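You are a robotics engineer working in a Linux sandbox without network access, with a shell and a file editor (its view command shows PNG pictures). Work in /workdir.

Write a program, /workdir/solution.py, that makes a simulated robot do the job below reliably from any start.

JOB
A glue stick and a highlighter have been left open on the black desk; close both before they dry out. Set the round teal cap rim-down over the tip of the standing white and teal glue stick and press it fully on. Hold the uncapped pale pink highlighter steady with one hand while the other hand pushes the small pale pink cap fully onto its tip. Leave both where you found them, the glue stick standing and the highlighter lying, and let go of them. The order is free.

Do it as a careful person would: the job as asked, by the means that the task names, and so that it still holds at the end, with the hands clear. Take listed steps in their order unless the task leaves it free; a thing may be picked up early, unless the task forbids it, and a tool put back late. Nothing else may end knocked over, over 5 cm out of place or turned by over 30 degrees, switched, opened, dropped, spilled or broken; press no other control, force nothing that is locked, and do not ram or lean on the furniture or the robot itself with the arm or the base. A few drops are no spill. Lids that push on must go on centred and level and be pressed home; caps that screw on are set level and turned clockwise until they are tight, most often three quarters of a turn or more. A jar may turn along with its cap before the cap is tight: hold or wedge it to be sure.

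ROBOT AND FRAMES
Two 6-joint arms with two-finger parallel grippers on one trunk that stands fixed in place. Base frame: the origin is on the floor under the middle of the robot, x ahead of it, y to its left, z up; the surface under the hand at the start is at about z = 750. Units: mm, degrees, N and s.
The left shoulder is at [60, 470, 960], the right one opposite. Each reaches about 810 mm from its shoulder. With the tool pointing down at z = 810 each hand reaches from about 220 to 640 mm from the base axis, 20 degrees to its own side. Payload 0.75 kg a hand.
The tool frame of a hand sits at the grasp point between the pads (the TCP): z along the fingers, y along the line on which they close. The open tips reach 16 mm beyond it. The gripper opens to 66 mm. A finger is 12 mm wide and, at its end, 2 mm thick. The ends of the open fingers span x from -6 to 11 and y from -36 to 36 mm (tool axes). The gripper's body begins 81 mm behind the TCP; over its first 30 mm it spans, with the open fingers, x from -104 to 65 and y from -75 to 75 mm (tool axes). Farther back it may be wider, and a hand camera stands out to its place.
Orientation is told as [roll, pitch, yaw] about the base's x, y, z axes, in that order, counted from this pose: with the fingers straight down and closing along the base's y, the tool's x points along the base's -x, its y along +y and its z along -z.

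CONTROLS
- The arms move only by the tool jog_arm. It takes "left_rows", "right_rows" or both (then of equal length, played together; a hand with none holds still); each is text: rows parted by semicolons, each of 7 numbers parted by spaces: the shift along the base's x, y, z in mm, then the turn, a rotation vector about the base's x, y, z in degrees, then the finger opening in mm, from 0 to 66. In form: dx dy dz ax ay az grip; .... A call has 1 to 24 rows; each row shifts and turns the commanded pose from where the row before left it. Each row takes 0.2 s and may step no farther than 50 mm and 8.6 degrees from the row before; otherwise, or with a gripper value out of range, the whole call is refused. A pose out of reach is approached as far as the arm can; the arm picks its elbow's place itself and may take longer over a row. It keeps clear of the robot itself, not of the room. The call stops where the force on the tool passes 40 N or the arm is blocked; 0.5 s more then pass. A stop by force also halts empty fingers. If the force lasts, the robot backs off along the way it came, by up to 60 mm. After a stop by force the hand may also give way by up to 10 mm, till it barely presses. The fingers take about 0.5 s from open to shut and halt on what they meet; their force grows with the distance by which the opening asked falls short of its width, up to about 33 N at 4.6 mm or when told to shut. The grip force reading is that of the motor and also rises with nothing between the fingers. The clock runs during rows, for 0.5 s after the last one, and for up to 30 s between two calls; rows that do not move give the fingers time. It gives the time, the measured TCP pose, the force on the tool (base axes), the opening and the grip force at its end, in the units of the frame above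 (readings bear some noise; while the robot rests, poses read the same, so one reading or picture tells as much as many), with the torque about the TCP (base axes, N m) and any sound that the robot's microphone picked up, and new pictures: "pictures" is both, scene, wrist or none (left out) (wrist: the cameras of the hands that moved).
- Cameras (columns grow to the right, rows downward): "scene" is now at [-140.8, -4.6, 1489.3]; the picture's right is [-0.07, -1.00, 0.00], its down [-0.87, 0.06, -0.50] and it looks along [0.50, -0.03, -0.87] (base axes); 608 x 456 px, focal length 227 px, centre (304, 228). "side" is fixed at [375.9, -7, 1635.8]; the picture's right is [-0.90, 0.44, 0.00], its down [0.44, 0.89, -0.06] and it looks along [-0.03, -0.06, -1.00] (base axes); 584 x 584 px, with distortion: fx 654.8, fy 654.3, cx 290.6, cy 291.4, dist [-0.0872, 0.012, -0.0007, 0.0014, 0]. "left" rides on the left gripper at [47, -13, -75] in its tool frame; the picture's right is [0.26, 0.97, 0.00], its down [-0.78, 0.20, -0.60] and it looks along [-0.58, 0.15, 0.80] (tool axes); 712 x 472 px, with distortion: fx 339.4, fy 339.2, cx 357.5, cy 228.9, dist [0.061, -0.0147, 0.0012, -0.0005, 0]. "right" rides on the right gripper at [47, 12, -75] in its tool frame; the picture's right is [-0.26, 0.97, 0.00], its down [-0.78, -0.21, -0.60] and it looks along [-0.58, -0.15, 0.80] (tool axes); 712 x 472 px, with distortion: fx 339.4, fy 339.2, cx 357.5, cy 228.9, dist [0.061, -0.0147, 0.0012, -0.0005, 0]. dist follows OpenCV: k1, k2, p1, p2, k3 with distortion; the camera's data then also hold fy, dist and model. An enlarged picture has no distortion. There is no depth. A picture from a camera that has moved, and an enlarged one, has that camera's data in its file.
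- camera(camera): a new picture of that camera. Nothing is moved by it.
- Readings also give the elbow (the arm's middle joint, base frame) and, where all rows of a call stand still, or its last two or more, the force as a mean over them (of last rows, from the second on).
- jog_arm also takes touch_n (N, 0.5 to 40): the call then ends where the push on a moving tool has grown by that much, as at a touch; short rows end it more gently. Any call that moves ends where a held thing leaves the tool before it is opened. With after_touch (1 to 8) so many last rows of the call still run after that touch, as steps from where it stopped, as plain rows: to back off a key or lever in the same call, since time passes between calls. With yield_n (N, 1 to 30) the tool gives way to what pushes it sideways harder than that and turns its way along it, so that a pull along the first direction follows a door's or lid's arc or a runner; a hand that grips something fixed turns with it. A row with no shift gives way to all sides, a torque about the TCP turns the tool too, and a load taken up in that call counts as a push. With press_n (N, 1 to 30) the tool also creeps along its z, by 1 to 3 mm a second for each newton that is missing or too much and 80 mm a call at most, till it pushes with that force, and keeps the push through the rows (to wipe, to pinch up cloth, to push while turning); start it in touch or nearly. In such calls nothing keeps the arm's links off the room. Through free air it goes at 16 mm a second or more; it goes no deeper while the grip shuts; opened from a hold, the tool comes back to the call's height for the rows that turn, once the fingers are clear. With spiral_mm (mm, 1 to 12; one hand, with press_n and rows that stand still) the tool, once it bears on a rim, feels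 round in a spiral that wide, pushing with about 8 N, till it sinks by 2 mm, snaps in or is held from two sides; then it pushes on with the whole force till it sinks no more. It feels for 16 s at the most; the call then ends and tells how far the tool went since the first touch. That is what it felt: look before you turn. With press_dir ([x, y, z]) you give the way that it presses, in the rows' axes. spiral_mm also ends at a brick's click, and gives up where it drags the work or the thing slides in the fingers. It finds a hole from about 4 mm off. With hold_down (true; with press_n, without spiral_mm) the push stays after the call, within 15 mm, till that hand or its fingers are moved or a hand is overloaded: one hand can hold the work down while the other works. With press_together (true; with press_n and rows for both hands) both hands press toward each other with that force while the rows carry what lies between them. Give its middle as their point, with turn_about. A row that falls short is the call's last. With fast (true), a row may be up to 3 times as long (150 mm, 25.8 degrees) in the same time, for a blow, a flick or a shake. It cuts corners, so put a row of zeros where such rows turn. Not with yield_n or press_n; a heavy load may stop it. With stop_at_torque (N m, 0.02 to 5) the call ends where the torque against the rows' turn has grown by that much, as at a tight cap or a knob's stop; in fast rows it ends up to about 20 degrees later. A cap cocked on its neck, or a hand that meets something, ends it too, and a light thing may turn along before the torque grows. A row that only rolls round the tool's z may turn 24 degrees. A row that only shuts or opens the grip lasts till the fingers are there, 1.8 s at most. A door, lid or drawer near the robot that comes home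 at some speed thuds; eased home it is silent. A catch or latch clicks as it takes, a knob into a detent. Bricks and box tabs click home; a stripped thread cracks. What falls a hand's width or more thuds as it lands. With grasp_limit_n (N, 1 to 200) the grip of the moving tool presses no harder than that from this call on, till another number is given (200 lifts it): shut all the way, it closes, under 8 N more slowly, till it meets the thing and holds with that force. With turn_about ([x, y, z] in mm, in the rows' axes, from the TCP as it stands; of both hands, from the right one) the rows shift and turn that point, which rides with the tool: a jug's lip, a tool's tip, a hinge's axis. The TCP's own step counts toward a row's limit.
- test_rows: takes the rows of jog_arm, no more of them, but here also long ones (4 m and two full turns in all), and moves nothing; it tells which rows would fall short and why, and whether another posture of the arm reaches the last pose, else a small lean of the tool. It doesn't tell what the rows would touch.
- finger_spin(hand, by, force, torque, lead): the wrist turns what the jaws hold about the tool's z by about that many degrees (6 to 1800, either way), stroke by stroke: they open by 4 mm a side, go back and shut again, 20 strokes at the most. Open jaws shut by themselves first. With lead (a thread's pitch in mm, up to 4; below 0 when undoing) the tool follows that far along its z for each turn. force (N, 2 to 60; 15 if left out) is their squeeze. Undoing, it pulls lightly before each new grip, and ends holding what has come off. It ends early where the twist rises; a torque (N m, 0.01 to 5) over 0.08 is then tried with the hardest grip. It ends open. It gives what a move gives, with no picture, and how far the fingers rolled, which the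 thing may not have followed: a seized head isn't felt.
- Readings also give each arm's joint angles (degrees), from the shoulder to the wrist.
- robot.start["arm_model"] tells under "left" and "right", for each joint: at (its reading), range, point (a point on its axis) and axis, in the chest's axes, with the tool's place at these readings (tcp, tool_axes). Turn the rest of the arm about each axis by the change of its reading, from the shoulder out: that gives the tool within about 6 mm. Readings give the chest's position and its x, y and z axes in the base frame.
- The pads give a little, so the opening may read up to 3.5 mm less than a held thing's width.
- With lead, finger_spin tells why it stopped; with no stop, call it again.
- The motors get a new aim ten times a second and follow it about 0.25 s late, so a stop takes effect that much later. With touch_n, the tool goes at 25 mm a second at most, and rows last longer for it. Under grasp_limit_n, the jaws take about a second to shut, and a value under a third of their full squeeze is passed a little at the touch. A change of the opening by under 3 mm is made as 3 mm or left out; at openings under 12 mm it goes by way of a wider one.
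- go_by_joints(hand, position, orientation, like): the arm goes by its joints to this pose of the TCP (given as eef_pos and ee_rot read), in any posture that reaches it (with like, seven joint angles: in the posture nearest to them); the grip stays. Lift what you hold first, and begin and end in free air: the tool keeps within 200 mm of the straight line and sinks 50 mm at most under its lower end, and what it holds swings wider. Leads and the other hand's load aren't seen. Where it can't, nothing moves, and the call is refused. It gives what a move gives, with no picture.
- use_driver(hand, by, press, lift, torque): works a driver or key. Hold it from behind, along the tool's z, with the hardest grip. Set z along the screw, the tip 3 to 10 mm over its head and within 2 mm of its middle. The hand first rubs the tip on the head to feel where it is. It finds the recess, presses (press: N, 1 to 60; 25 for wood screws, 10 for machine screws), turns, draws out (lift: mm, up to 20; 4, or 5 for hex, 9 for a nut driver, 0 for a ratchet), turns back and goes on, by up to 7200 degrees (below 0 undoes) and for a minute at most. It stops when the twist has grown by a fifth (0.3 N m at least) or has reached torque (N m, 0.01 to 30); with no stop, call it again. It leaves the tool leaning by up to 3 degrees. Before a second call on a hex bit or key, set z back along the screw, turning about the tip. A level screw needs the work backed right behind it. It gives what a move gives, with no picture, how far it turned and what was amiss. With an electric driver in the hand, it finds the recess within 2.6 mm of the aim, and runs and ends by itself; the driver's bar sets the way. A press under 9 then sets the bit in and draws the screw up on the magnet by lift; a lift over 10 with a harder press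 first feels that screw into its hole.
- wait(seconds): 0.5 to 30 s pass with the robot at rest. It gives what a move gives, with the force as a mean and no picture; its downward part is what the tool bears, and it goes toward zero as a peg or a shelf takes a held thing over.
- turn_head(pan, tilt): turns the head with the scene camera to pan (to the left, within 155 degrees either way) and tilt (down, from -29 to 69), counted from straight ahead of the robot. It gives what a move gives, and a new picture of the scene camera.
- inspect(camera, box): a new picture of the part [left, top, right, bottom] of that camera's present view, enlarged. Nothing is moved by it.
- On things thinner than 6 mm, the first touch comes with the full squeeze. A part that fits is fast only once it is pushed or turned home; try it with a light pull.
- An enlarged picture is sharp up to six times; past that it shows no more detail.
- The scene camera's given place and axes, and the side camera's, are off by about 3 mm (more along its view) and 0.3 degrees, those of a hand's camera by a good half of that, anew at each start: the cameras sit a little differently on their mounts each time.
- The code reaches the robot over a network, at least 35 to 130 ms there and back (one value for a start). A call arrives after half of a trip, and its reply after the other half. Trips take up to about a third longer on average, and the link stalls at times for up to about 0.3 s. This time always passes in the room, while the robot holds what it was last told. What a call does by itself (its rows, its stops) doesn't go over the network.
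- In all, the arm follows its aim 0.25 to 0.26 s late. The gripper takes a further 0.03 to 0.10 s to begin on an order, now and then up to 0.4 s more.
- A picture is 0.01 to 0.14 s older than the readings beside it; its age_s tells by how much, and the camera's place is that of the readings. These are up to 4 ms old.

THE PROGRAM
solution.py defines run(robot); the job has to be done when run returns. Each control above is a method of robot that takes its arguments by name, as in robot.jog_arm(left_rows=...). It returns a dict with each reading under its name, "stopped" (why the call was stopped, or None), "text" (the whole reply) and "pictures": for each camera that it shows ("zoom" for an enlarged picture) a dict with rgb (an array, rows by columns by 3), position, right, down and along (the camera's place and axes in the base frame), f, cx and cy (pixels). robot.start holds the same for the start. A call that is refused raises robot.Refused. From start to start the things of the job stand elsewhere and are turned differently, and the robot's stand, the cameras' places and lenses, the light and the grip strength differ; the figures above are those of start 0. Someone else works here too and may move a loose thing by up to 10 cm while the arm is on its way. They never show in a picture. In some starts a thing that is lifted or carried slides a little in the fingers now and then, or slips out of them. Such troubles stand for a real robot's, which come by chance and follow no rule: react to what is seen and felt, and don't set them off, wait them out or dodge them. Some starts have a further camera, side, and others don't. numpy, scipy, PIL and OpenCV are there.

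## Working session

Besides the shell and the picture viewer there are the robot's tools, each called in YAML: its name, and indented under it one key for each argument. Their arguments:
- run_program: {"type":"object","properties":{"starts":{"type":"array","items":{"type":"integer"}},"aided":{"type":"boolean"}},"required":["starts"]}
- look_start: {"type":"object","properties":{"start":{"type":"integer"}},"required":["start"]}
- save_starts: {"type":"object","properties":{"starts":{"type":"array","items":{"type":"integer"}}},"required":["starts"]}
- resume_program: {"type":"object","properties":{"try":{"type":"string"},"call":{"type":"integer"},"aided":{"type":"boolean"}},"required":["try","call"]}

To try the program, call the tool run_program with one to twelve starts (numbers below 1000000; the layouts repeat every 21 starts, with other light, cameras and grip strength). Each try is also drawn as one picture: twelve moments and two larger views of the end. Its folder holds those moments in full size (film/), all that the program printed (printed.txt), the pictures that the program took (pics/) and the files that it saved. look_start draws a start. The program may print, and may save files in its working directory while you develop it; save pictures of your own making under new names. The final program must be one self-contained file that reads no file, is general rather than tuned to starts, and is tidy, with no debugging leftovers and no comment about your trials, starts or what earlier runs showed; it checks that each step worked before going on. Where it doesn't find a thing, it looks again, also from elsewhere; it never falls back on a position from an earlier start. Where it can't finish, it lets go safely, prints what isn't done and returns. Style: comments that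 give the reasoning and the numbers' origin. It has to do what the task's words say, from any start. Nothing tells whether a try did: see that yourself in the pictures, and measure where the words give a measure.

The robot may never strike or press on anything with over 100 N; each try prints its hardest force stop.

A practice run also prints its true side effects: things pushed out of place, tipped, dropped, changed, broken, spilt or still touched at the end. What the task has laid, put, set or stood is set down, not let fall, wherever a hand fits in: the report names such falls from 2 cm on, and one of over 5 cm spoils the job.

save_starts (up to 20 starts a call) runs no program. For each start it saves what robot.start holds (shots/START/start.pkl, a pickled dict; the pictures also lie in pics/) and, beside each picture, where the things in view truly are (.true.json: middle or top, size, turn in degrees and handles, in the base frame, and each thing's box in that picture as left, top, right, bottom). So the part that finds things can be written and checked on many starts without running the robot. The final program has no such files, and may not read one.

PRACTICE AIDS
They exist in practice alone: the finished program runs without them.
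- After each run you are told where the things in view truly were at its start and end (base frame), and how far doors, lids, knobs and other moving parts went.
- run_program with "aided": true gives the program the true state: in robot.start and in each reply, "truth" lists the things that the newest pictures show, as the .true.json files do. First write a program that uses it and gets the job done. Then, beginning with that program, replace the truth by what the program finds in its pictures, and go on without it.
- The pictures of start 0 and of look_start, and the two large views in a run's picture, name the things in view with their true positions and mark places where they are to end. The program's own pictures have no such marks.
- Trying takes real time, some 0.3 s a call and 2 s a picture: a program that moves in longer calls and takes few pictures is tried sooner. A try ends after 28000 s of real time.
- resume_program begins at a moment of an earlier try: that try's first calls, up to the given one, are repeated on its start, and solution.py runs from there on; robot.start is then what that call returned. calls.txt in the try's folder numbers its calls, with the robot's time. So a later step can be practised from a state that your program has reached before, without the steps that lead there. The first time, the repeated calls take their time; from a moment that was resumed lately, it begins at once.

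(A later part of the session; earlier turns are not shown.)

```bash
cd /workdir && cat src/20_vision.py; cat dev_run.py mate.sh show.sh build.sh
```

```text
# ---------------------------------------------------------------- the shapes of the four things

def rod(width, z0, z1, bevel0=0.0, bevel1=0.0):
    """Corners of a bevelled cylinder along z."""
    a = np.linspace(0, 2 * np.pi, 72, endpoint=False)
    r = width / 2
    rings = [(r - bevel0, z0), (r, z0 + bevel0), (r, z1 - bevel1), (r - bevel1, z1)]
    return np.vstack([np.c_[k * np.cos(a), k * np.sin(a), np.full(len(a), z)] for k, z in rings])


def bar(wx, wy, z0, z1, radius):
    """Corners of a box along z with rounded edges."""
    ball = np.array([unit(v) for v in itertools.product(range(4), repeat=3) if max(v) == 3])
    corner = ball * radius + np.array([wx, wy, z1 - z0]) / 2 - radius
    return np.vstack([corner * s for s in itertools.product((-1, 1), repeat=3)]) + [0, 0, (z0 + z1) / 2]


def box(xs, ys, zs):
    return np.array(list(itertools.product(xs, ys, zs)), float)


class Shape:
    """Convex, coloured parts stacked along z."""

    def __init__(self, parts, is_round):
        self.parts, self.is_round = parts, is_round
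        corners = np.vstack([v for _, v in parts])
        self.z0, self.z1 = corners[:, 2].min(), corners[:, 2].max()
        self.radius = corners[:, 1].max()
        self.middle = np.array([0, 0, (self.z0 + self.z1) / 2])
        self.bounds = box((-self.radius, self.radius), (-self.radius, self.radius), (self.z0, self.z1))


# Sizes in mm, measured on the parts. Each has z toward its closed end or tip. The origin is a
# cap's rim, the glue stick's foot, and the highlighter's shoulder, where its cap comes to sit.
STICK_SHOULDER = 61.8
STICK_BODY = [("white", rod(25.15, 0, 15.8, 0.3, 0.3)), ("teal", rod(23.9, 15.8, 19.8)),
              ("white", rod(24.65, 19.8, 59.8)), ("teal", rod(24.3, 59.8, STICK_SHOULDER, 0, 0.6))]
STICK = Shape(STICK_BODY + [("teal", rod(19.0, STICK_SHOULDER, 76.4, 0, 0.6)),
                            ("white", rod(16.1, 76.4, 82.0, 0, 0.35))], True)
TEAL_CAP = Shape([("teal", rod(25.27, 0, 35, 0.1, 1.1))], True)
PEN_BODY = [("pink", bar(12, 12, -129, 0, 1.3))]
PEN = Shape(PEN_BODY + [("pink", rod(7.0, 0, 13.9, 0, 0.4)), ("pink", bar(2, 4, 13.9, 22, 0.3))], False)
PINK_CAP = Shape([("pink", bar(12, 12, 0, 35.7, 1.3))], False)
CLOSED_STICK = Shape(STICK_BODY + [("teal", TEAL_CAP.parts[0][1] + STICK_SHOULDER * UP)], True)
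CLOSED_PEN = Shape([("pink", bar(12, 12, -129, 35.7, 1.3))], False)


# ---------------------------------------------------------------- fitting a shape to a picture

def ramp(x, low, high):
    return np.clip((x - low) / (high - low), 0, 1)


def sample(image, at):
    return map_coordinates(image, at.T[::-1], order=0).T


class View:
    """An enlarged picture (these have no distortion) and how teal, pink or white each pixel is."""

    def __init__(self, picture):
        self.rgb = picture["rgb"].astype(np.float32)
        self.size = np.array(self.rgb.shape[1::-1])
        self.f = picture["f"]
        self.centre = np.array([picture["cx"], picture["cy"]]) - 0.5
        self.T = camera_pose(picture)
        smooth = cv2.GaussianBlur(self.rgb, (0, 0), 0.8)
        self.light, peak = smooth.min(2), smooth.max(2)
        self.dark = max(10.0, min(80.0, np.percentile(self.light, 30)))      # the desk's level
        # The black desk and hands take a tint from the light, the camera and what lies near them.
        # It is taken out of the dark pixels only: the bright pink is too pale to bear that.
        tint = np.median(smooth[peak <= np.percentile(peak, 25)], 0) + 3
        tint = np.clip(tint / tint.mean() - 1, -0.12, 0.12)
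        shade = 1 - ramp(peak, 1.3 * self.dark + 5, 2 * self.dark + 15)
        r, g, b = (smooth / (1 + tint * shade[..., None])).transpose(2, 0, 1)
        teal = ramp((np.minimum(g, b) - r) / (np.maximum(g, b) + 15), 0.08, 0.2)
        # Beige has red over green too, but also green over blue; lit pink may burn out to white.
        pink = np.maximum(ramp(r - g - 0.6 * np.maximum(g - b, 0), 4 + 0.015 * r, 10 + 0.035 * r), ramp(r, 240, 250))
        white = ramp(self.light, 1.2 * self.dark + 8, 1.7 * self.dark + 20) * (1 - teal)
        self.colour = {"teal": teal, "pink": pink, "white": white}

    def pixels(self, points):
        return points[..., :2] / points[..., 2:] * self.f + self.centre

    def ray(self, pixel):
        return unit(np.r_[(pixel - self.centre) / self.f, 1])


def camera_pose(picture):
    axes = np.array([picture["right"], picture["down"], picture["along"]]).T
    return pose(picture["position"], Rotation.from_matrix(axes).as_matrix())


def hidden(points, solids):
    """Which points (camera frame) lie in or behind one of these convex solids (lists of planes)."""
    out = np.zeros(len(points), bool)
    for planes in solids:
        rate = points @ planes[:, :3].T
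        t = -planes[:, 3] / np.where(abs(rate) < 1e-9, 1e-9, rate)
        enter = np.where(rate < 0, t, 0).max(1)
        leave = np.where(rate >= 0, t, 1).min(1)
        out |= np.maximum(enter, 0) < np.minimum(leave, 1)
    return out


class Outline:
    """Points, `step` pixels apart, where a shape at pose C (camera frame) shows an edge."""

    def __init__(self, view, shape, C, solids, step):
        hulls = []
        for _, corners in shape.parts:
            # A long part may pass beside the lens: cut it off 20 mm in front of it.
            corners = corners.copy()
            short = np.clip(20 - apply(C, corners)[:, 2], 0, None)
            corners[:, 2] += short / (C[2, 2] if abs(C[2, 2]) > 0.05 else 1)
            u = view.pixels(apply(C, corners))
            ring = cv2.convexHull(u.astype(np.float32), returnPoints=False)[:, 0]
            ring = np.r_[ring, ring[0]]
            edge = np.diff(u[ring], axis=0)
            length = np.linalg.norm(edge, axis=1) + 1e-9
            hulls.append((corners[ring], u[ring], np.c_[edge[:, 1], -edge[:, 0]] / length[:, None], length))

        def depth(k, at):
            _, u, normal, length = hulls[k]
            return ((u[:-1] * normal).sum(1) - at @ normal.T)[:, length > 1e-3].min(1)

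        # Of stacked parts, the one nearer to the lens along the axis hides the other.
        eye = inv(C)[2, 3]
        away = [max(v[:, 2].min() - eye, eye - v[:, 2].max(), 0) for _, v in shape.parts]
        found = []
        for k, (colour, _) in enumerate(shape.parts):
            corners, _, normal, length = hulls[k]
            run = np.r_[0, np.cumsum(length)]
            t = np.arange(step / 2, min(run[-1], 20000), step)
            i = np.searchsorted(run, t) - 1
            z = apply(C, corners)[:, 2]
            w = (t - run[i]) / length[i]
            w = (w * z[i] / (w * z[i] + (1 - w) * z[i + 1]))[:, None]
            X, n = corners[i] * (1 - w) + corners[i + 1] * w, normal[i]
            if shape.is_round and len(hulls) == 1 and 0 < unit(inv(C)[:3, 3] - [0, 0, shape.z1])[2] < 0.42:
                # Gloss pales an end face seen at under 25 degrees: use its near edge, not its far one.
                X[X[:, 2] > shape.z1 - 0.01, :2] *= -1
            at = view.pixels(apply(C, X))
            keep = ((at > -view.size / 3) & (at < view.size * 4 / 3)).all(1) & ~hidden(apply(C, X), solids)
            beyond = np.full(len(at), "", "U5")
            for j in sorted(set(range(len(hulls))) - {k}, key=lambda j: -away[j]):
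                if away[j] < away[k]:
                    keep &= (depth(j, at) < -1.5) & (depth(j, at + 3 * n) < 0)
                else:
                    beyond[depth(j, at + 2 * n) > 0] = shape.parts[j][0]
            keep &= beyond != colour
            # Teal is the surest colour, so an edge between white and teal counts as the teal's.
            flip = beyond == "teal"
            found.append((X[keep], np.where(flip[:, None], -n, n)[keep], np.where(flip, "teal", colour)[keep]))
        self.points, self.normals, self.colours = (np.concatenate(v) for v in zip(*found))


def find_edges(view, line, C, reach):
    """For each outline point the nearest good edge along its normal: pixel, in view, found."""
    n, rows = line.normals, np.arange(len(line.points))
    at = view.pixels(apply(C, line.points))
    s = np.arange(-reach - 7, reach + 8.0)
    across = np.c_[-n[:, 1], n[:, 0]][:, None, None] * np.array([-1.5, 0, 1.5])[:, None]
    grid = (at[:, None] + s[:, None] * n[:, None])[:, :, None] + across
    in_view = ((grid >= 0) & (grid <= view.size - 1)).all((1, 2, 3))

    def profile(image):
        return map_coordinates(image, [grid[..., 1], grid[..., 0]], order=1).mean(2)

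    own = np.zeros(grid.shape[:2])
    for colour in set(line.colours):
        own += profile(view.colour[colour]) * (line.colours == colour)[:, None]
    # Gloss greys a part's very edge, so its colour only vouches for an edge; the slope places it.
    inner = np.max([np.roll(own, k, 1) for k in range(2, 7)], 0)
    outer = np.mean([np.roll(own, -k, 1) for k in range(2, 5)], 0)
    rgb = np.stack([profile(view.rgb[..., c]) for c in range(3)], -1)
    step = np.roll(rgb, 1, 1) - np.roll(rgb, -1, 1)
    slope = np.linalg.norm(step, axis=2)
    peak = (slope >= np.roll(slope, 1, 1)) & (slope >= np.roll(slope, -1, 1)) & (abs(s) <= reach)
    score = peak * slope / (slope + 25) * inner * (1 - 0.75 * outer)
    best = np.maximum(np.argmax(score * np.exp(-0.5 * (s / (1.2 * reach)) ** 2), 1), 2)
    near = best[:, None] + np.arange(-2, 3)
    weight = (step[rows[:, None], near] * step[rows, best][:, None]).sum(-1)
    weight = np.clip(weight - 0.4 * weight[:, 2:3], 0, None)
    offset = (weight * s[near]).sum(1) / (weight.sum(1) + 1e-9)
    return at + offset[:, None] * n, in_view, in_view & (score[rows, best] > 0.1)


class Fit:
    """A shape's pose C in the camera frame, and the share of its outline that was found.

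    `cov` is what the picture alone leaves open, and `rest` the step by which it would go on.
    """

    def __init__(self, C, share=0.0, cov=None, rest=None):
        self.C, self.share, self.cov, self.rest = C, share, cov, rest


def refine(view, shape, C, solids, guess, trust, reaches):
    """Robust least squares on the edges within these reaches (mm), held to a guess by `trust`."""
    for mm in reaches:
        distance = apply(C, shape.middle)[2]
        if distance < 25:
            return Fit(C)
        reach = int(np.clip(mm * view.f / distance, 3, 60))
        line = Outline(view, shape, C, solids, np.clip(view.f / distance * 0.6, 2, 5))
        if len(line.points) < 12:
            return Fit(C)
        at, in_view, found = find_edges(view, line, C, reach)
        if found.sum() < 12:
            return Fit(C)
        X, n, at = line.points[found], line.normals[found], at[found]
        scale = max(0.7, reach / 3)
        for _ in range(5):
            P = apply(C, X)
            miss = ((view.pixels(P) - at) * n).sum(1)
            pull = np.c_[n, -(n * P[:, :2]).sum(1) / P[:, 2]] * view.f / P[:, 2:]
            J = np.c_[pull, np.radians(np.cross(P - C[:3, 3], pull))]
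            # Neighbouring points share their errors, so each counts as twice the scale off.
            w = 1 / (1 + (miss / scale) ** 2) ** 2 / (2 * scale) ** 2
            known = J.T @ (J * w[:, None])
            d = -np.linalg.solve(known + trust, J.T @ (w * miss) + trust @ np.r_[between(guess, C)])
            C = nudge(C, d[:3], d[3:])
    if in_view.sum() < 25:      # too little of it is in view to vouch for it
        return Fit(C)
    cov = np.linalg.inv(known + 1e-4 * np.eye(6))
    rest = -cov @ J.T @ (w * miss) - d
    if shape.is_round:
        cov[3:, 3:] += 1e4 * np.outer(C[:3, 2], C[:3, 2])
    return Fit(C, (1 / (1 + (miss / 1.3) ** 2)).sum() / in_view.sum(), cov, rest)


def slide(view, shape, C, solids, reach, spins):
    """The pose, shifted by up to `reach` pixels and spun in the picture, whose outline fits best."""
    middle = apply(C, shape.middle)
    gap = max(1.5, 1.5 * view.f / max(middle[2], 50))
    steps = np.arange(-reach, reach + 1, max(1, gap / 1.2, reach / 40))
    shifts = np.stack(np.meshgrid(steps, steps), -1).reshape(-1, 2)
    soft = {c: cv2.GaussianBlur(view.colour[c], (0, 0), gap / 1.5) for c, _ in shape.parts}
    best, best_pose = 0, C
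    for spin in spins:
        B = nudge(C, turn=unit(middle) * spin, about=middle)
        line = Outline(view, shape, B, solids, max(3, 1.5 * gap))
        if not len(line.points):
            continue
        at = view.pixels(apply(B, line.points))
        total = np.zeros(len(shifts))
        for colour in set(line.colours):
            mine = line.colours == colour
            inner, outer = (map_coordinates(soft[colour], (at[mine] + k * gap * line.normals[mine]
                                                           + shifts[:, None]).T[::-1], order=0, cval=np.nan)
                            for k in (-1, 1))
            # A point without an edge costs, or a bar would slide along to bring more of it in view.
            total += np.nansum(inner - outer - 0.3, 0)
        if total.max() > best:
            anchor = np.clip(at, 0, view.size).mean(0)
            turn = swing(view.ray(anchor), view.ray(anchor + shifts[np.argmax(total)]))
            best, best_pose = total.max(), pose(axes=rot(turn)) @ B
    return best_pose


def locate(view, shape, guess, spread, solids):
    """Fits a shape to a picture, from a guess at its pose whose covariance is `spread`."""
    trust = np.linalg.inv(4 * spread + np.eye(6))
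    mm, degrees = (np.sqrt(np.linalg.eigvalsh(M)[-1]) for M in (spread[:3, :3], spread[3:5, 3:5]))
    fine = (1.5, 1, 0.6, 0.4, 0.4)
    fits = [refine(view, shape, guess, solids, guess, trust, fine)]
    if fits[0].share < 0.9:
        reach = min((3 * mm + 2) / max(apply(guess, shape.middle)[2], 50), 0.35) * view.f
        C = slide(view, shape, guess, solids, reach, min(degrees + 2, 6) * np.array([0, -1, 1, -2, 2]))
        fits.append(refine(view, shape, C, solids, guess, trust, (4, 4, 2.5) * int(mm > 2) + fine))
    best = max(fits, key=lambda fit: fit.share)
    if not shape.is_round and 0.3 < best.share < 0.95:
        # A square bar has nearly the same outline when rolled a little, or when shifted till the
        # near edge of its end face passes for the far one: try both, either way.
        for change in (-10 * best.C[:3, 2], 10 * best.C[:3, 2]):
            fits.append(refine(view, shape, nudge(best.C, turn=change), solids, guess, trust, fine))
            if mm > 5:
                fits.append(refine(view, shape, nudge(best.C, change), solids, guess, trust, (4, 4, 2.5) + fine))
    return max(fits, key=lambda fit: fit.share)


def search(view, shape, poses, spots, solids):
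    """The likeliest of these poses, moved to any of these spots: those with the shape's colours
    inside their outline and not outside it, where the dark desk should be."""
    to_camera = inv(view.T)
    dark = 1 - ramp(view.rgb.max(2), 1.5 * view.dark + 15, 2.2 * view.dark + 30)
    likely = np.max([view.colour[colour] for colour, _ in shape.parts], 0) > 0.4
    if not shape.is_round:      # there is much pink paper about, but not with the desk close by
        likely &= cv2.blur(dark, (41, 41)) > 0.15
    middles = apply(to_camera, spots + apply(poses[0], shape.middle))
    spots = spots[sample(likely, view.pixels(middles)) & (middles[:, 2] > 50) & ~hidden(middles, solids)]
    scores = np.zeros((len(poses), len(spots)))
    tiles = spots // 150      # within such a tile a thing is seen from much the same side
    for tile in np.unique(tiles, axis=0):
        here = (tiles == tile).all(1)
        for score, T in zip(scores, poses):
            C = to_camera @ nudge(T, spots[here].mean(0))
            gap = 3 * view.f / apply(C, shape.middle)[2]      # 3 mm, in pixels
            edge = Outline(view, shape, C, [], 2 * gap)
            at = view.pixels(apply(to_camera, spots[here, None] + apply(T, edge.points)))
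            for colour in set(edge.colours):
                mine, image = edge.colours == colour, view.colour[colour]
                inner, outer = (at[:, mine] + k * gap * edge.normals[mine] for k in (-1, 1))
                fit = sample(image, inner) * (1 - sample(image, outer)) * (0.25 + 0.75 * sample(dark, outer))
                score[here] += fit.sum(1) / len(mine)
    best = []
    while len(best) < 3 and scores.max(initial=0) > 0.3:
        k, spot = np.unravel_index(scores.argmax(), scores.shape)
        best.append(nudge(poses[k], spots[spot]))
        scores[:, np.linalg.norm(spots - spots[spot], axis=1) < 20] = 0
    return best


def shows_hole(view, shape, C, z):
    """Whether a round cap's end at z is open: part of a bore is under half as bright as its rim."""
    ring, light = rod(2 * shape.radius, z, z), view.rgb.sum(2)
    *disc, rim = (sample(light, view.pixels(apply(C, ring * [k, k, 1]))) for k in (0.15, 0.3, 0.45, 0.6, 0.86))
    return np.percentile(disc, 10) < 0.55 * np.median(rim)


# ---- development wrapper
import pickle, time, traceback, functools
np.set_printoptions(precision=1,suppress=True,linewidth=220)
LOG=[]; CUR={}
def dlog(*a):
    R=CUR['R']; LOG.append('#%d '%len(R.log)+' '.join(str(v) for v in a))
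class Logged:
    def __init__(s,robot):
        s._r=robot; s.start=robot.start; s.Refused=robot.Refused; s.log=[]; s.truth={t['name']:t for t in robot.start.get('truth',[])}
    def __getattr__(s,name):
        f=getattr(s._r,name)
        def call(**kw):
            r=f(**kw); r['call']=(name,kw); s.log.append(('',r))
            for t in r.get('truth',[]) or []: s.truth[t['name']]=t
            if r.get('heard') or r.get('stopped'): dlog('!!',r.get('heard'),r.get('stopped'))
            return r
        return call
TN={'glue stick':'glue stick','teal cap':'glue stick cap','highlighter':'highlighter','pink cap':'highlighter cap'}
_locate=locate; _measure=World.measure
def locate(view,shape,guess,spread,solids):
    fit=_locate(view,shape,guess,spread,solids); CUR.setdefault('fit',[]).append((guess,spread,solids,fit)); return fit
_take=World.take_in
def dev_take(self,fit,*a): ok=_take(self,fit,*a); CUR['took']=fit if ok else None; return ok
World.take_in=dev_take
def dev_measure(self,name,view,thing,*a,**k):
    CUR['fit']=[]; CUR['took']=None; d=self.doubt(name,thing); ok=_measure(self,name,view,thing,*a,**k); R=CUR['R']; r=R.log[-1][1]
    n=([i for i,f in enumerate(CUR['fit']) if f[3] is CUR['took']] or [0])[0]; guess,spread,so,fit=CUR['fit'][n]
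    r.setdefault('fits',[]).append(dict(thing=thing.name,cam=name,shape=thing.shape.parts,guess=guess,spread=spread,C=fit.C,share=fit.share,solids=so,cov=fit.cov,ok=ok,held=thing.holder and thing.holder.hand))
    s,t=between(guess,fit.C); tr=[t_ for t_ in r.get('truth') or [] if t_['name']==TN[thing.name]]
    dlog('   ',name[0],'%-11s %s %.2f n%d'%(thing.name,'ok' if ok else 'NO',fit.share,100+n),s,t,'doubt',d,*(('err',apply(thing.T,thing.shape.middle)-tr[0]['centre'],'tilt',tr[0].get('tilt')) if tr else ()))
    return ok
World.measure=dev_measure
def trace(cls,name,after=None):
    f=getattr(cls,name)
    @functools.wraps(f)
    def g(self,*a,**k):
        if not after: dlog('>',name,*[getattr(v,'hand',None) or v.name for v in a if hasattr(v,'hand') or hasattr(v,'name')])
        r=f(self,*a,**k)
        if after: after(self,*a,**k)
        return r
    setattr(cls,name,g)
for n in ('survey','watch','stand_by','pick','travel','lower','let_go','cap_on','close_glue','close_highlighter','recover','put_back','move','bring_home','bring'):
    if hasattr(Job,n): trace(Job,n)
def after_follow(s,path,push=None):
    extra=''
    W=CUR['W']
    for base,cap in W.caps.items():
        if cap.holder is s and base.place is not None:
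            p=apply(inv(base.T),cap.T[:3,3])-[0,0,base.seat]
            if np.linalg.norm(p)<45: extra='rim %s'%p
    dlog(' ',s.hand[0],'go',s.T[:3,3],'err',np.r_[between(path[-1],s.T)],'F',np.array(s.reply[s.hand+'_contact_force']),'gap',s.gap,extra,'push %s'%push[0] if push is not None else '')
trace(Arm,'follow',after_follow)
trace(Arm,'swing_to',lambda s,q: dlog(' ',s.hand[0],'swung',s.T[:3,3],'q',s.q,'off',s.offset,'t',s.reply['clock']))
trace(Arm,'grip',lambda s,o: dlog(' ',s.hand[0],'grip',o,'gap',s.gap,s.reply[s.hand+'_gripper_force']))
_look=World.look
def rimtxt(W,cap,base):
    D=inv(base.T)@cap.T; return 'RIM %s tilt %s'%(np.round(D[:3,3]-[0,0,base.seat],1),np.round(np.degrees(D[:2,2]),1))
def dev_look(W,name,things,points=None,**k):
    r=_look(W,name,things,points,**k)
    if points is not None and len(things)==2 and things[0].holder:
        cap,base=things; dlog('    ',name[0],rimtxt(W,cap,base))
        if SCENE2 and name==cap.holder.hand and base is W.stick:
            keep=W.P.copy(),W.head_error.copy(),[a.offset.copy() for a in W.arms.values()],[t.place for t in W.things]
            _look(W,'scene',things,points,least=0.5); dlog('     s',rimtxt(W,cap,base))
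            W.P,W.head_error=keep[:2]
            for a,o in zip(W.arms.values(),keep[2]): a.offset=o
            for t,p in zip(W.things,keep[3]): t.place=p
    return r
World.look=dev_look; SCENE2=False
DROPS=0
_un=shows_hole
def shows_hole(view,shape,C,z):
    v=_un(view,shape,C,z); dlog('   END z',z,'hole',v); CUR['R'].log[-1][1]['end']=(shape.is_round,C,z,v); return v
trace(Desk,'tell_ends',lambda s,cap,before: cap.fallen and dlog('   ends',cap.name,cap.T[:3,2]))
_swing=Arm.swing_to
def dev_swing(s,goal):
    W=CUR['W']; n=CUR.setdefault('dropped',{}); rng=CUR.setdefault('rng',np.random.default_rng(int(abs(s.rest.sum())*10)))
    if s.load in W.caps.values() and n.get(s.load,0)<DROPS:
        n[s.load]=n.get(s.load,0)+1
        s.go(nudge(s.T,UP*(DESK+rng.uniform(50,90)-s.load.T[2,3]),s.T[:3,1]*rng.choice([-1,1])*rng.uniform(8,15)),15,tries=1)
        dlog('DROP',s.load.name,s.load.T[:3,3]); s.grip(s.gap+10); s.grip(0)
    _swing(s,goal)
Arm.swing_to=dev_swing
_fit_at=World.fit_at
def dev_fit_at(W,name,view,thing,place):
    CUR['fit']=[]; fit=_fit_at(W,name,view,thing,place); guess,spread,so,_=CUR['fit'][0]
    CUR['R'].log[-1][1].setdefault('fits',[]).append(dict(thing=thing.name,cam=name,shape=thing.shape.parts,guess=guess,spread=spread,C=fit.C,share=fit.share,solids=so,cov=fit.cov,ok=None,held=None))
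    cap=W.caps.get(thing); dlog('    AT',thing.name,'%.2f'%fit.share,(inv(guess)@fit.C)[:3,3],*(('gap %.1f enc %.1f'%tuple((inv(B)@cap.T)[2,3]-thing.seat for B in (W.camera(name)@fit.C,thing.T)),) if cap and cap.holder else ()))
    return fit
World.fit_at=dev_fit_at
trace(Mating,'press_top'); trace(Mating,'press')
_print=print
def print(*a): dlog('PRINT',*a); _print('#%d'%len(CUR['R'].log),*a)
def run(robot):
    CUR.clear(); LOG.clear(); R=CUR['R']=Logged(robot); t0=time.time()
    try:
        CUR['W']=Job(R); CUR['W'].work()
    except Exception: print(traceback.format_exc()[-700:])
    finally:
        open('dev.txt','w').write('\n'.join(LOG)+'\n'); pickle.dump((R.start,R.log),open('log.pkl','wb'))
        _print('real %.0fs cpu %.0fs'%(time.time()-t0,time.process_time()))
_cocked=Mating.cocked
def dev_cocked(s):
    v=_cocked(s)
    if v: dlog('COCKED',s.base.name,'%.1f %.1f'%(angle(s.axis,s.base.T[:3,2]),angle(s.axis,s.cap.T[:3,2])),s.rim)
    return v
Mating.cocked=dev_cocked
#!/bin/bash
awk -F'[# ]' -v a=$2 -v b=$3 '$2>=a && $2<=b' runs/$1/dev.txt | grep "RIM\| go \|COCK\|!!" | sed 's/  */ /g; s/\[ /[/g' | sed -E 's/ [lr] go \[[^]]*\] err \[[^]]*\]//; s/gap [0-9.]*//; s/ tilt.*//; s/F \[[^ ]* [^ ]* ([^]]*)\]/Fz \1/; s/  */ /g' | tr '\n' '|' | fold -w 4000; echo
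#!/bin/bash
cut -c1-175 /workdir/runs/$1/dev.txt | sed 's/  */ /g' | awk -F'[# ]' -v a=$2 -v b=$3 '$2>=a && $2<=b' | grep -v RIM
#!/bin/bash
# usage: build.sh [extra files]  -> solution.py
cd /workdir; cat src/*.py "$@" > solution.py; python3 -m py_compile solution.py && wc -l solution.py
```

```bash
cd /workdir && cat runs/036_start70/printed.txt | cut -c1-200 | head -40; grep -n "^#[0-9]* > " runs/036_start70/dev.txt | head -60 | cut -d: -f2- | tr '\n' ';'
```

```text
#180 Beginning anew: the left arm was stopped: its aim was out of reach.
#305 Beginning anew: the left arm was stopped: stopped in row 1 (left hand): the force on the tool passed its limit at 55 N (the readings are from after the stop); the commanded pose is now the measur
#343 Beginning anew: the left arm was stopped: stopped in row 2 (left hand): the force on the tool passed its limit at 40 N (the readings are from after the stop); the commanded pose is now the measur
#533 Beginning anew: the left arm was stopped: stopped in row 2 (left hand): the force on the tool passed its limit at 40 N (the readings are from after the stop); the commanded pose is now the measur
#570 Beginning anew: the left arm was stopped: stopped in row 1 (left hand): the force on the tool passed its limit at 50 N (the readings are from after the stop); the commanded pose is now the measur
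#602 Beginning anew: the left arm was stopped: stopped in row 2 (left hand): the force on the tool passed its limit at 40 N (the readings are from after the stop); the commanded pose is now the measur
#633 Beginning anew: the left arm was stopped: stopped in row 1 (left hand): the force on the tool passed its limit at 40 N (the readings are from after the stop); the commanded pose is now the measur
#671 Beginning anew: the left arm was stopped: stopped in row 1 (left hand): the force on the tool passed its limit at 49 N (the readings are from after the stop); the commanded pose is now the measur
#708 Beginning anew: the left arm was stopped: stopped in row 1 (left hand): the force on the tool passed its limit at 40 N (the readings are from after the stop); the commanded pose is now the measur
#737 Beginning anew: the left arm was stopped: stopped in row 1 (left hand): the force on the tool passed its limit at 40 N (the readings are from after the stop); the commanded pose is now the measur
#768 Beginning anew: the left arm was stopped: stopped in row 1 (left hand): the force on the tool passed its limit at 40 N (the readings are from after the stop); the commanded pose is now the measur
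#781 Not done: the glue stick is not closed.
real 1182s cpu 253s
#0 > travel left;#2 > travel right;#4 > survey;#11 > close_glue;#11 > pick left teal cap;#12 > travel left;#14 > watch;#30 > cap_on left glue stick;#30 > bring left;#30 > travel left;#32 > watch;#180 > recover;#180 > survey;#182 > put_back left;#182 > bring left;#182 > travel left;#184 > watch;#188 > lower left;#199 > let_go left;#201 > travel left;#204 > survey;#215 > close_glue;#215 > move left teal cap;#215 > pick left teal cap;#216 > travel left;#218 > watch;#242 > bring left;#242 > travel left;#249 > watch;#253 > lower left;#260 > let_go left;#262 > travel left;#267 > survey;#279 > close_glue;#279 > pick left teal cap;#280 > travel left;#282 > watch;#305 > recover;#306 > travel left;#309 > survey;#321 > close_glue;#321 > pick left teal cap;#322 > travel left;#324 > watch;#343 > recover;#343 > travel left;#346 > survey;#358 > close_highlighter;#358 > pick left pink cap;#359 > travel left;#361 > watch;#386 > stand_by left;#386 > travel left;#389 > pick right highlighter;#390 > travel right;#392 > watch;#408 > bring right;#408 > travel right;#413 > watch;#417 > lower right;
```

```bash
cd /workdir && ./show.sh 036_start70 180 345 | grep -v "^#[0-9]* s " | cut -c1-170
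```

```text
#180 PRINT Beginning anew: the left arm was stopped: its aim was out of reach.
#180 > recover
#180 > survey
#182 > put_back left
#182 > bring left
#182 > travel left
#183 l go [396.7 8.7 912.6] err [ -3.6 7.7 -22.9 2.3 1.4 -0. ] F [ -2.4 0.8 -10.9] gap 23.6 
#184 l swung [426.4 79.7 890.5] q [ 46.2 25.5 92.1 9.7 35.7 -21.6] off [-1.9 -0.5 0.3 1.6 1.2 -0.9] t 148.3
#184 > watch
#188 l teal cap ok 0.86 n100 [-0.1 -0. -0.5] [ 1.6 -3. -0.8] doubt [0.8 0.7] err [ 4.8 0.5 -1.5] tilt 39
#188 > lower left
#189 l go [427.3 85. 801.2] err [ 1.1 1.5 4.4 -0.2 -0.4 0.2] F [ 1.9 -1.1 5.8] gap 23.6 
#190 l go [423.8 84.9 793.4] err [-2.4 1.4 -3.5 0.4 0.2 0.1] F [-6.5 6.8 4.4] gap 23.6 
#191 l go [423.6 83.7 794.3] err [-2.6 0.3 -2.5 0.3 0.3 -0.1] F [-10.1 9. -1. ] gap 23.6 
#192 l go [426. 82.8 796.5] err [-0.2 -0.7 -0.3 -0.2 0.2 -0.2] F [-5.7 4.4 -5.6] gap 23.6 
#193 l go [426.6 82.2 790.2] err [ 0.4 -1.3 -1.6 0. 0.1 -0.1] F [0.9 0.7 6.2] gap 23.6 
#194 l go [428.1 82.1 786.5] err [ 1.9 -1.4 -0.3 -0. -0.2 0.1] F [ 2.4 -3.9 6. ] gap 23.6 
#195 l go [428. 82.6 782. ] err [ 1.8 -0.9 0.1 -0. -0.2 0.3] F [ 3.6 -3.8 6.3] gap 23.6 
#196 l go [427.8 82.8 777.9] err [ 1.6 -0.7 1. -0.1 -0.3 0.2] F [ 3.1 -3.6 7.2] gap 23.6 
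#197 l go [428.6 81.8 777.5] err [ 2.4 -1.7 5.7 -0.5 -0.5 0.2] F [ 0. -0.4 12.5] gap 23.6 
#198 l go [429.7 80.4 776.5] err [ 3.5 -3.1 9.7 -0.9 -0.9 0.3] F [-3.8 2.9 13.6] gap 23.6 
#199 l go [429.6 80.3 776.4] err [ 3.4 -3.2 2.9 -1. -0.8 0.4] F [ 4. -3.3 6.5] gap 23.6 
#199 > let_go left
#200 l grip 45.269999999999996 gap 45.5 0.1
#201 l go [419.2 97.9 819.2] err [ 1.5 -1.6 -1.9 0. -0.1 -0.1] F [ 12.7 -12.6 -9.5] gap 45.5 
#201 > travel left
#202 l go [417.7 100.4 835.3] err [-1.5 2.5 -3.9 0.4 0.5 0.2] F [ -3.1 2.1 -10.8] gap 45.5 
#204 l swung [ 307.9 322.9 1011.8] q [ 32.3 -18.7 119.3 -1.2 68. 0.1] off [-2. -0.9 0.8 1.8 0.6 -0.4] t 166.5
#204 > survey
#208 AT highlighter 0.90 [-1.4 0.2 -0.8]
#208 AT highlighter 0.82 [-2. -0.6 17. ]
#214 l teal cap NO 0.00 n100 [0. 0. 0.] [0. 0. 0.] doubt [32.5 3.8]
#215 r teal cap NO 0.00 n100 [0. 0. 0.] [0. 0. 0.] doubt [48.8 5.4]
#215 ends teal cap [ 0.5 -0.9 0. ]
#215 > close_glue
#215 > move left teal cap
#215 > pick left teal cap
#216 l grip 45.269999999999996 gap 45.5 0.0
#216 > travel left
#218 l swung [421.4 120.4 855.3] q [ 38. 26.2 100.5 34.7 34.8 -48.9] off [-1.8 -1. 0.8 1.8 0.6 -0.3] t 211.8
#218 > watch
#223 l go [427.2 113.6 857.4] err [ 0.4 -0.8 -1.2 -0.2 0.4 -0.1] F [-14.4 10.2 3.3] gap 45.5 
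#224 l teal cap ok 0.95 n100 [ 1.9 -2.7 -2.1] [-0.4 1.8 -4.5] doubt [22.6 4.3] err [6.2 2.9 0.6] tilt 90
#225 l go [430.4 90.9 818.5] err [-1.5 0.5 -0. 0.1 0.2 -0.2] F [-11.8 10.9 4.6] gap 45.5 
#226 l go [432.5 89. 817.3] err [ 0.7 -1.4 -1.2 -0. 0.1 -0.1] F [-11.9 9.7 5.3] gap 45.5 
#227 l go [434.4 88.6 818.5] err [ 2.6 -1.8 0. -0.3 -0.4 0.2] F [ 7.6 -4.9 -4.9] gap 45.5 
#228 l go [435.2 89.2 818.5] err [ 3.4 -1.2 0. -0.3 -0.4 0.1] F [ 13.7 -12.6 -8.4] gap 45.5 
#229 l teal cap ok 0.94 n100 [-1.3 0.6 0.8] [-0.9 0.3 1.2] doubt [3.1 0.8] err [6.2 2.9 0.6] tilt 90
#230 l go [430.7 80.7 797. ] err [-3.9 3. -0.2 0.4 0.6 0. ] F [-13.2 11.3 4.9] gap 45.5 
#231 l go [434.3 77.9 795.5] err [-0.3 0.2 -1.8 -0.1 -0.1 0.4] F [-12.5 11.1 6.7] gap 45.5 
#232 l teal cap ok 0.93 n100 [-0.1 -0.5 0.5] [-0.9 -0.3 0.1] doubt [2. 0.5] err [6. 3.1 0.6] tilt 90
#233 l go [439.5 64.1 776.6] err [ 2. 0.6 3.2 -0.2 -0.4 0.5] F [-14.2 14.9 13.6] gap 45.4 
#234 l go [440.8 62.6 776.6] err [ 3.3 -1. 3.3 -0.4 -0.9 0.1] F [-14.4 15.9 12.2] gap 45.4 
#235 l go [440.7 62.3 776.6] err [ 3.2 -1.2 3.3 -0.3 -0.7 -0.1] F [-6.6 7.2 9.4] gap 45.7 
#236 l teal cap ok 0.86 n100 [-0.4 1. 0.3] [ 0.1 -0.1 0.2] doubt [2.1 0.5] err [6.1 3. 0.6] tilt 90
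#237 l go [440.4 62.9 775.9] err [ 2.8 -0.6 2.5 -0.3 -0.5 -0. ] F [-3.1 4.5 11.1] gap 45.9 
#238 l go [440.2 63. 775.9] err [ 2.6 -0.4 2.5 -0.2 -0.4 -0.2] F [-5.6 8.4 11.7] gap 46.1 
#239 l go [440.1 63. 775.8] err [ 2.5 -0.4 2.4 -0.2 -0.4 -0.1] F [ 7.8 -1.9 11.1] gap 46.1 
#240 l teal cap ok 0.85 n100 [-0. -0.1 -0. ] [ 0.1 0. -0. ] doubt [0.7 0.3] err [6.1 3. 0.6] tilt 90
#241 l grip 0 gap 25.0 31.0
#242 l teal cap ok 0.87 n100 [ 1.7 1.1 -0.2] [-0.4 1.1 0.1] doubt [2.2 2. ] err [ 5.6 2.1 -0.3] tilt 90
#242 > bring left
#242 > travel left
#243 l go [427.3 64.2 873. ] err [-12.9 0.1 -20.6 1.8 2.6 -0.1] F [-1.5 1.7 -9.3] gap 25.0 
#244 l go [438.2 62.9 892.1] err [-2. -1.3 -1.5 0.1 0.5 -0. ] F [-1.1 0.1 -9.2] gap 25.0 
#249 l swung [505. 163.5 847. ] q [ 47. 43.7 70.6 -34.4 66.5 124.2] off [-1.5 -0.7 0. 0.6 1.3 -2.3] t 236.9
#249 > watch
#253 l teal cap ok 0.93 n100 [ 0.2 2.2 -1.1] [ 0.1 -0.7 0.4] doubt [0.9 0.8] err [8.4 9.7 4.1] tilt 93
#253 > lower left
#254 l go [503.7 164.3 792.8] err [-0.7 0.9 1.3 0. -0.1 -0. ] F [-10.1 11.4 5.3] gap 23.9 
#255 l go [503.6 164. 785.6] err [-0.8 0.7 -0.9 -0.1 -0.1 0.1] F [-16. 16. 5.1] gap 23.9 
#256 l go [503.8 163.5 780.5] err [-0.7 0.1 -1. -0.2 -0.1 0.1] F [-15.1 14.5 6.4] gap 23.9 
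#257 l go [505. 163.1 778.2] err [ 0.6 -0.3 1.7 -0.1 -0.2 -0. ] F [-16.1 16.7 7.9] gap 23.9 
#258 l go [506.1 163. 778.1] err [ 1.7 -0.4 6.6 -0. -0.5 -0.1] F [-15.2 13.1 12.6] gap 23.9 
#259 l go [507.4 162.5 777.9] err [ 2.9 -0.8 11.5 -0. -0.8 -0.1] F [-17.4 16. 16.5] gap 23.9 
#260 l go [507.3 162.4 778. ] err [ 2.8 -1. 3.1 -0. -0.8 -0. ] F [-3.8 3.3 8.1] gap 23.9 
#260 > let_go left
#261 l grip 45.269999999999996 gap 43.9 0.1
#262 l go [490.2 143.7 818. ] err [ 1.4 0.1 -4.1 0.7 -0.1 0. ] F [ 1.3 -0.3 -9. ] gap 44.8 
#262 > travel left
#263 l go [490.8 141.8 856.3] err [ 0.6 -1.9 -1.7 -0.4 -0.1 0.1] F [-1.9 2.5 -9.4] gap 44.8 
#267 l swung [ 305.2 324. 1014.4] q [ 32. -19.4 119.9 -0.3 68.3 3.1] off [-1.5 -0.7 0. 0.6 1.2 -2.3] t 252.8
#267 > survey
#271 AT highlighter 0.91 [-0.8 0.4 -1.7]
#271 AT highlighter 0.84 [-0.9 -0.5 17.7]
#277 r teal cap NO 0.00 n100 [0. 0. 0.] [0. 0. 0.] doubt [55.7 5.1]
#279 END z 0.0 hole True
#279 ends teal cap [ 0.5 0.9 -0. ]
#279 > close_glue
#279 > pick left teal cap
#280 l grip 45.269999999999996 gap 44.8 0.1
#280 > travel left
#282 l swung [517.2 214.6 851.3] q [19.2 40.6 75.7 33.7 65.7 61.7] off [-1.4 -0.7 0. 0.6 1.2 -2.3] t 269.2
#282 > watch
#287 l go [522.6 212.2 855.3] err [-0.3 -0.1 -0.4 -0.2 0.3 -0. ] F [-22.1 7.2 1.7] gap 44.8 
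#288 l teal cap ok 0.93 n100 [4.4 6.9 7.4] [-0.2 1.2 -0.5] doubt [35.1 6.5] err [5.4 2.1 0.6] tilt 90
#289 l go [517.7 188.1 819.3] err [ 0.6 -0.3 3.8 -0.2 -0.1 -0.3] F [ 5. -1.7 5.5] gap 44.8 
#290 l go [517.6 188.1 815.8] err [ 0.5 -0.3 0.3 -0. 0.1 0.1] F [3.5 0.2 5.5] gap 44.8 
#291 l teal cap ok 0.86 n100 [ 0.5 -0.9 -0.8] [ 0.7 -0.9 0.1] doubt [2.7 1.1] err [5.4 2.1 0.6] tilt 90
#292 l go [513.4 176.9 792.8] err [-0.6 1.1 -1.5 0.1 0.2 0.3] F [ 4.6 -0.9 5.2] gap 44.8 
#293 l go [512.3 176.2 790.6] err [-1.7 0.4 -3.7 0.2 0.3 0.1] F [-11. 5.4 4.3] gap 44.8 
#294 l go [511.7 176. 790.7] err [-2.3 0.2 -3.6 0.3 0.4 -0.1] F [-9.7 2.9 -4.1] gap 44.8 
#295 l go [513.2 175.7 792.1] err [-0.8 -0.1 -2.1 0.2 0.3 -0. ] F [-6.8 1.8 -5.6] gap 44.8 
#296 l teal cap ok 0.81 n100 [ 0.5 -0.8 -0.5] [ 1. -1.6 0. ] doubt [1.7 0.7] err [5.4 2.1 0.6] tilt 90
#297 l go [511.9 163.9 774.5] err [ 1.4 2.3 4.1 -0.3 -0.3 0.2] F [-15.6 11.2 12. ] gap 45.4 
#298 l go [512.3 163.7 774.4] err [ 1.8 2.1 4. -0. -0.2 0.4] F [-22. 15.5 14.4] gap 45.7 
#299 l go [512.7 162.9 774.5] err [ 2.2 1.3 4. -0.2 -0.3 0.3] F [-22. 18.6 19.6] gap 46.1 
#300 l teal cap ok 0.97 n100 [-0.2 0.2 -0.2] [ 0.4 -4.7 -0.6] doubt [1.8 0.6] err [5.4 2. 0.6] tilt 90
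#301 l go [512.9 162.3 773.6] err [ 2.4 0.8 3.2 -0.2 0.2 0.2] F [-16.6 17.3 21.8] gap 45.9 
#302 l go [513.3 162.2 773.7] err [ 2.8 0.7 3.3 -0.2 -0.1 0.5] F [ 8.3 8.4 24.7] gap 46.4 
#303 l go [513.1 162.2 773.7] err [ 2.6 0.7 3.3 -0.2 -0.3 0.4] F [11.9 8.2 25.6] gap 46.1 
#304 l teal cap ok 0.68 n100 [-0.2 -0.2 0.5] [ 0.5 -1.1 0.5] doubt [0.8 0.5] err [5.4 2. 0.6] tilt 90
#305 !! None stopped in row 1 (left hand): the force on the tool passed its limit at 55 N (the readings are from after the stop); the commanded pose is now the measured o
#305 PRINT Beginning anew: the left arm was stopped: stopped in row 1 (left hand): the force on the tool passed its limit at 55 N (the readings are from after the stop); 
#305 > recover
#306 l grip 45 gap 44.3 0.1
#306 > travel left
#307 l go [510. 162.9 826.8] err [-2.9 2.3 -7.6 0.9 1. -0.5] F [-3.7 0.2 -9.6] gap 44.5 
#309 l swung [ 305.4 326.9 1002.6] q [ 31.4 -19.1 122.5 -1.7 66.2 4.1] off [-1.3 -0.4 -0.8 1.9 1.6 -3.2] t 288.8
#309 > survey
#313 AT highlighter 0.91 [-0.6 0.4 -1.8]
#313 AT highlighter 0.85 [-0.9 -0.6 20. ]
#319 r teal cap NO 0.00 n100 [0. 0. 0.] [0. 0. 0.] doubt [55.5 5.1]
#321 END z 0.0 hole True
#321 ends teal cap [ 0.5 0.9 -0. ]
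#321 > close_glue
#321 > pick left teal cap
#322 l grip 45.269999999999996 gap 44.5 0.1
#322 > travel left
#324 l swung [518.5 210.5 851.1] q [19.5 40.8 75.5 32.2 65.6 63.1] off [-1.2 -0.4 -0.8 1.9 1.6 -3.2] t 305.7
#324 > watch
#329 l go [526.9 207.7 854.7] err [ 1.4 -1.1 -1. -0.1 -0.1 0.3] F [-22.6 6.6 1.1] gap 44.5 
#330 l teal cap ok 0.92 n100 [ 0.2 -0.1 1.2] [1.1 0.1 0. ] doubt [21.9 4. ] err [4.9 1.6 0.6] tilt 90
#331 l go [522.3 184.7 818.7] err [ 2.6 -0.2 3.2 0.1 -0.1 0.3] F [ 6.4 -1.7 6. ] gap 44.5 
#332 l go [519.6 184.8 814.3] err [-0. -0.1 -1.2 -0.1 0.1 -0.1] F [ 6.5 -0.7 4.5] gap 44.5 
#333 l teal cap ok 0.86 n100 [ 0.1 -1.1 -1.1] [ 0.5 -0.3 0.1] doubt [2.4 0.8] err [4.9 1.6 0.6] tilt 90
#334 l go [513.9 172.1 791. ] err [-2.7 -0.2 -3.3 0. 0.5 0. ] F [-9.2 4.4 4.7] gap 44.5 
#335 l go [514.9 171.3 791.4] err [-1.7 -1. -2.9 -0. 0.1 -0.1] F [-15.2 5.1 -1. ] gap 44.5 
#336 l go [516.6 173.3 792.7] err [ 0. 1. -1.6 0.1 0.1 0.1] F [-1.3 -0.3 -6.1] gap 44.5 
#337 l teal cap ok 0.83 n100 [ 0.3 -0.6 -0.7] [ 0.8 -1.6 -0. ] doubt [1.8 0.5] err [4.9 1.6 0.6] tilt 90
#338 l go [515.2 162.3 774.7] err [2.1 4.2 4.3 0. 0.1 0.1] F [-18.8 12. 11.1] gap 45.0 
#339 l go [516.9 161. 774.8] err [ 3.8 2.9 4.4 -0.3 -0.2 0.6] F [ 6.1 5.3 16.2] gap 45.9 
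#340 l go [517. 160.8 774.6] err [ 3.9 2.7 4.2 -0.4 -0.2 0.5] F [-0.5 10.3 19. ] gap 45.7 
#341 l teal cap ok 0.72 n100 [-0.4 -0.4 0.5] [ 1. -0.2 0.1] doubt [1.8 0.5] err [4.9 1.6 0.6] tilt 90
#342 l go [516.6 161. 774.5] err [ 3.4 2.9 4.1 -0. -0.4 0.6] F [-6.3 17.1 22. ] gap 45.5 
#343 !! None stopped in row 2 (left hand): the force on the tool passed its limit at 40 N (the readings are from after the stop); the commanded pose is now the measured o
#343 PRINT Beginning anew: the left arm was stopped: stopped in row 2 (left hand): the force on the tool passed its limit at 40 N (the readings are from after the stop); 
#343 > recover
#343 > travel left
#344 l go [516. 160.7 826.9] err [-1.1 0.8 -8.5 0.7 1.1 0.1] F [-0.7 0.4 -8.5] gap 44.5 
```

```bash
cd /workdir && ./mate.sh 036_start70 30 180
```

```text
#31 Fz -9.9 |#37 Fz 6.6 |#38 Fz -0.3 |#39 Fz -2.5 |#41 Fz 0.7 rim [-14.6 21.7 34.5] |#43 Fz 0. rim [0.6 1. 24.1] |#44 Fz -4.6 rim [0.4 0.7 24.2] |#45 l RIM [0.2 1.2 23.9]|#46 Fz -4.9 rim [0.6 -0.2 25.7] |#47 Fz -3.4 rim [-0. -0.8 30.2] |#48 l RIM [0.3 -0.4 30.3]|#49 Fz 1.4 rim [-1.2 -0. 30. ] |#50 l RIM [-1.6 -0.3 30.1]|#51 Fz 5.3 rim [-0.9 -1.3 29.2] |#52 l RIM [-0.6 -1.1 29.2]|#53 Fz 0.4 rim [-0.5 1.7 22.3] |#54 l RIM [-0.9 1.6 22. ]|#55 Fz 7.4 rim [0.9 -0.2 19.8] |#56 l RIM [-0.2 0.8 19.1]|#57 Fz 7.2 rim [0.9 -1.3 19.2] |#58 l RIM [0.4 -0.4 18.8]|#59 Fz 6.7 rim [0.5 -2.1 18.8] |#60 l RIM [0.2 -0.7 18.3]|#61 Fz 9.2 rim [1.2 -2.4 18.3] |#62 l RIM [0.8 -1.1 17.3]|#63 Fz -9.5 rim [-0.2 0.1 19. ] |#64 Fz -9.2 rim [-0.7 0.3 19.8] |#65 Fz -9.3 rim [-1.2 0.5 20. ] |#66 l RIM [0.5 -2.2 23.6]|#67 Fz -4.5 rim [1. -1.5 22.3] |#68 Fz -3.7 rim [0.1 -0.2 21.7] |#69 l RIM [0.4 -0.9 21.9]|#70 Fz 4.7 rim [0.7 -1.5 20.6] |#71 l RIM [0.6 -1.8 20.3]|#72 Fz 7.1 rim [0.8 -1.6 20.3] |#73 l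 RIM [0.9 -1.7 20.1]|#74 Fz 8.4 rim [0.6 -1.6 20.2] |#75 l RIM [0.7 -1.9 20.2]|#76 Fz -7.9 rim [0.5 -0.1 21.9] |#77 Fz -5.6 rim [0.6 -0.4 24.5] |#78 l RIM [0.9 -0.5 24.6]|#79 Fz 3.7 rim [-1.2 -0.1 22.8] |#80 l RIM [-1.1 -0.1 22.8]|#81 Fz 5.6 rim [0.4 1. 21.2] |#82 l RIM [0.2 0.9 21. ]|#83 Fz 6. rim [1. 1.4 20.2] |#84 l RIM [0.9 1.4 20.2]|#85 Fz 8.4 rim [1.5 -1.2 20.3] |#86 l RIM [1.3 0.1 19.7]|#87 Fz 8. rim [1.3 -0.8 19.9] |#88 l RIM [1.3 -0.5 19.6]|#89 Fz -9.8 rim [-2.3 0.5 22.5] |#90 Fz -4.8 rim [-1.3 2.4 25. ] |#91 Fz 2.4 rim [-0.9 0.4 25.6] |#92 l RIM [-0.6 -0.4 26.6]|#93 Fz 4.2 rim [0.6 -1.2 25.2] |#94 l RIM [0.9 -1.6 25.4]|#95 Fz 6.2 rim [1.7 -1.2 23.8] |#96 l RIM [1.2 -0.9 23.2]|#97 Fz 7. rim [0.1 -1. 20. ] |#98 l RIM [0.1 -1.2 20. ]|#99 Fz 9.8 rim [1.9 -2.1 20. ] |#100 l RIM [1.5 -2. 19.6]|#101 Fz 10.8 rim [2.2 -1.4 18.8] |#102 l RIM [2. -1.6 18.8]|#103 Fz 10.4 rim [-0.3 0.7 15.4] |#104 l RIM [-1.7 2.4 18.5]|#104 COCKED glue stick 1.0 18.3 [-1.7 2.4 18.5]|#105 Fz -8.9 rim [-2.5 2.2 30. ] |#106 l RIM [-2.6 3.4 29.7]|#107 Fz -8.7 rim [2.7 -3.6 30.1] |#108 Fz -10.2 rim [0.9 0.3 30.5] |#109 l RIM [1.2 -0.6 29.6]|#110 Fz -9. rim [-0.4 2.2 28.4] |#111 Fz -3.2 rim [-0.9 1. 29.3] |#112 l RIM [-0.8 1. 29.4]|#113 Fz 2.7 rim [-1.4 0.2 30. ] |#114 Fz 5.5 rim [0.4 -0.4 31.6] |#115 l RIM [0.3 -0.3 31.8]|#116 Fz 6.9 rim [0.7 -1.1 29.8] |#117 l RIM [0.5 -1.2 29.7]|#118 Fz 5. rim [1.7 -0.9 27.2] |#119 l RIM [1.7 -1. 27.1]|#120 Fz 4.8 rim [2.3 0.2 25.5] |#121 l RIM [2.4 0.3 25.4]|#122 Fz 5.7 rim [0.6 1.7 20. ] |#123 l RIM [0.7 1.9 19.8]|#124 Fz 7.2 rim [1. -1.5 20.2] |#125 l RIM [1.2 -0.4 19.7]|#126 Fz 9.2 rim [0.9 -0.4 19.4] |#127 l RIM [1.4 0.2 19.4]|#128 Fz 11. rim [1. -1.6 19.5] |#129 l RIM [1.2 -0.4 19.3]|#130 Fz -9.2 rim [1.3 -1.2 20.1] |#131 Fz -9.1 rim [1.2 -0.4 19.8] |#132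 Fz -9.3 rim [0.7 -0.1 24.1] |#133 l RIM [0.3 -1.1 24.9]|#134 Fz -6.5 rim [1.4 -1.3 26.5] |#135 Fz -2.2 rim [0.3 0.1 24.3] |#136 l RIM [-0.2 -0.9 24.4]|#137 Fz 2.3 rim [-0.2 0.7 22.7] |#138 l RIM [-0.3 0.4 22.8]|#139 Fz 4.6 rim [0.3 2.1 20.2] |#140 l RIM [0.2 1.7 20.2]|#141 Fz 9.6 rim [1. 0.9 19.7] |#142 l RIM [0.7 1. 19.7]|#143 Fz 11.6 rim [0.1 -2.5 19.7] |#144 l RIM [0.9 -0.8 18.9]|#145 Fz 12.7 rim [2. -0.3 18.9] |#146 l RIM [1.6 0.1 18.8]|#147 Fz -10.1 rim [0.1 -0.1 25.2] |#148 Fz 1.7 rim [0.4 1.4 25.6] |#149 Fz 3. rim [-0.9 2.4 23.8] |#150 l RIM [-1. 1.4 24.9]|#151 Fz 5.3 rim [0.4 1.1 24.6] |#152 Fz 6.4 rim [0.7 1. 21.4] |#153 l RIM [0.3 0.5 21.6]|#154 Fz 6. rim [1.1 -1.1 19.7] |#155 l RIM [1. -1.3 19.6]|#156 Fz 6.4 rim [1.6 -1.5 19.4] |#157 l RIM [1.4 -1.6 19.3]|#158 Fz 7. rim [1.3 -1.6 18.6] |#159 l RIM [1.5 -2.1 19.2]|#160 Fz 6.1 rim [0.7 0.9 16.1] |#161 l RIM [0.2 0.7 19.3]|#161 COCKED glue stick 1.0 10.5 [0.2 0.7 19.3]|#162 Fz -8. rim [0.8 0.3 29.3] |#163 l RIM [-0.2 3.3 28.9]|#164 Fz -7.9 rim [2.7 0.3 32.8] |#165 Fz -8.6 rim [-3.9 4.2 28.9] |#166 l RIM [-3.8 3.9 29.2]|#167 Fz -10.8 rim [-5.7 3.7 27.2] |#168 Fz -7.7 rim [-8.2 3.4 28.5] |#169 l RIM [-8.4 3.1 28.6]|#170 Fz -4.9 rim [-8.8 1
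.9 29.6] |#171 Fz -3.7 rim [-7.5 3.8 28.9] |#172 l RIM [-7.5 3.9 29.1]|#173 Fz -2.5 rim [-7.8 3.8 30. ] |#174 Fz -0.2 rim [-7.5 3.9 28.6] |#175 l RIM [-7.5 3.8 28.4]|#176 Fz 1.3 rim [-8.2 3.8 25.1] |#177 l RIM [-8.2 4.1 24.8]|#178 Fz 1.2 rim [-5.6 0.1 23.8] |#179 l RIM [-5.9 2.6 22. ]|#179 COCKED glue stick 0.5 17.3 [-5.9 2.6 22. ]|#179 COCKED glue stick 0.5 17.3 [-5.9 2.6 22. ]|
```

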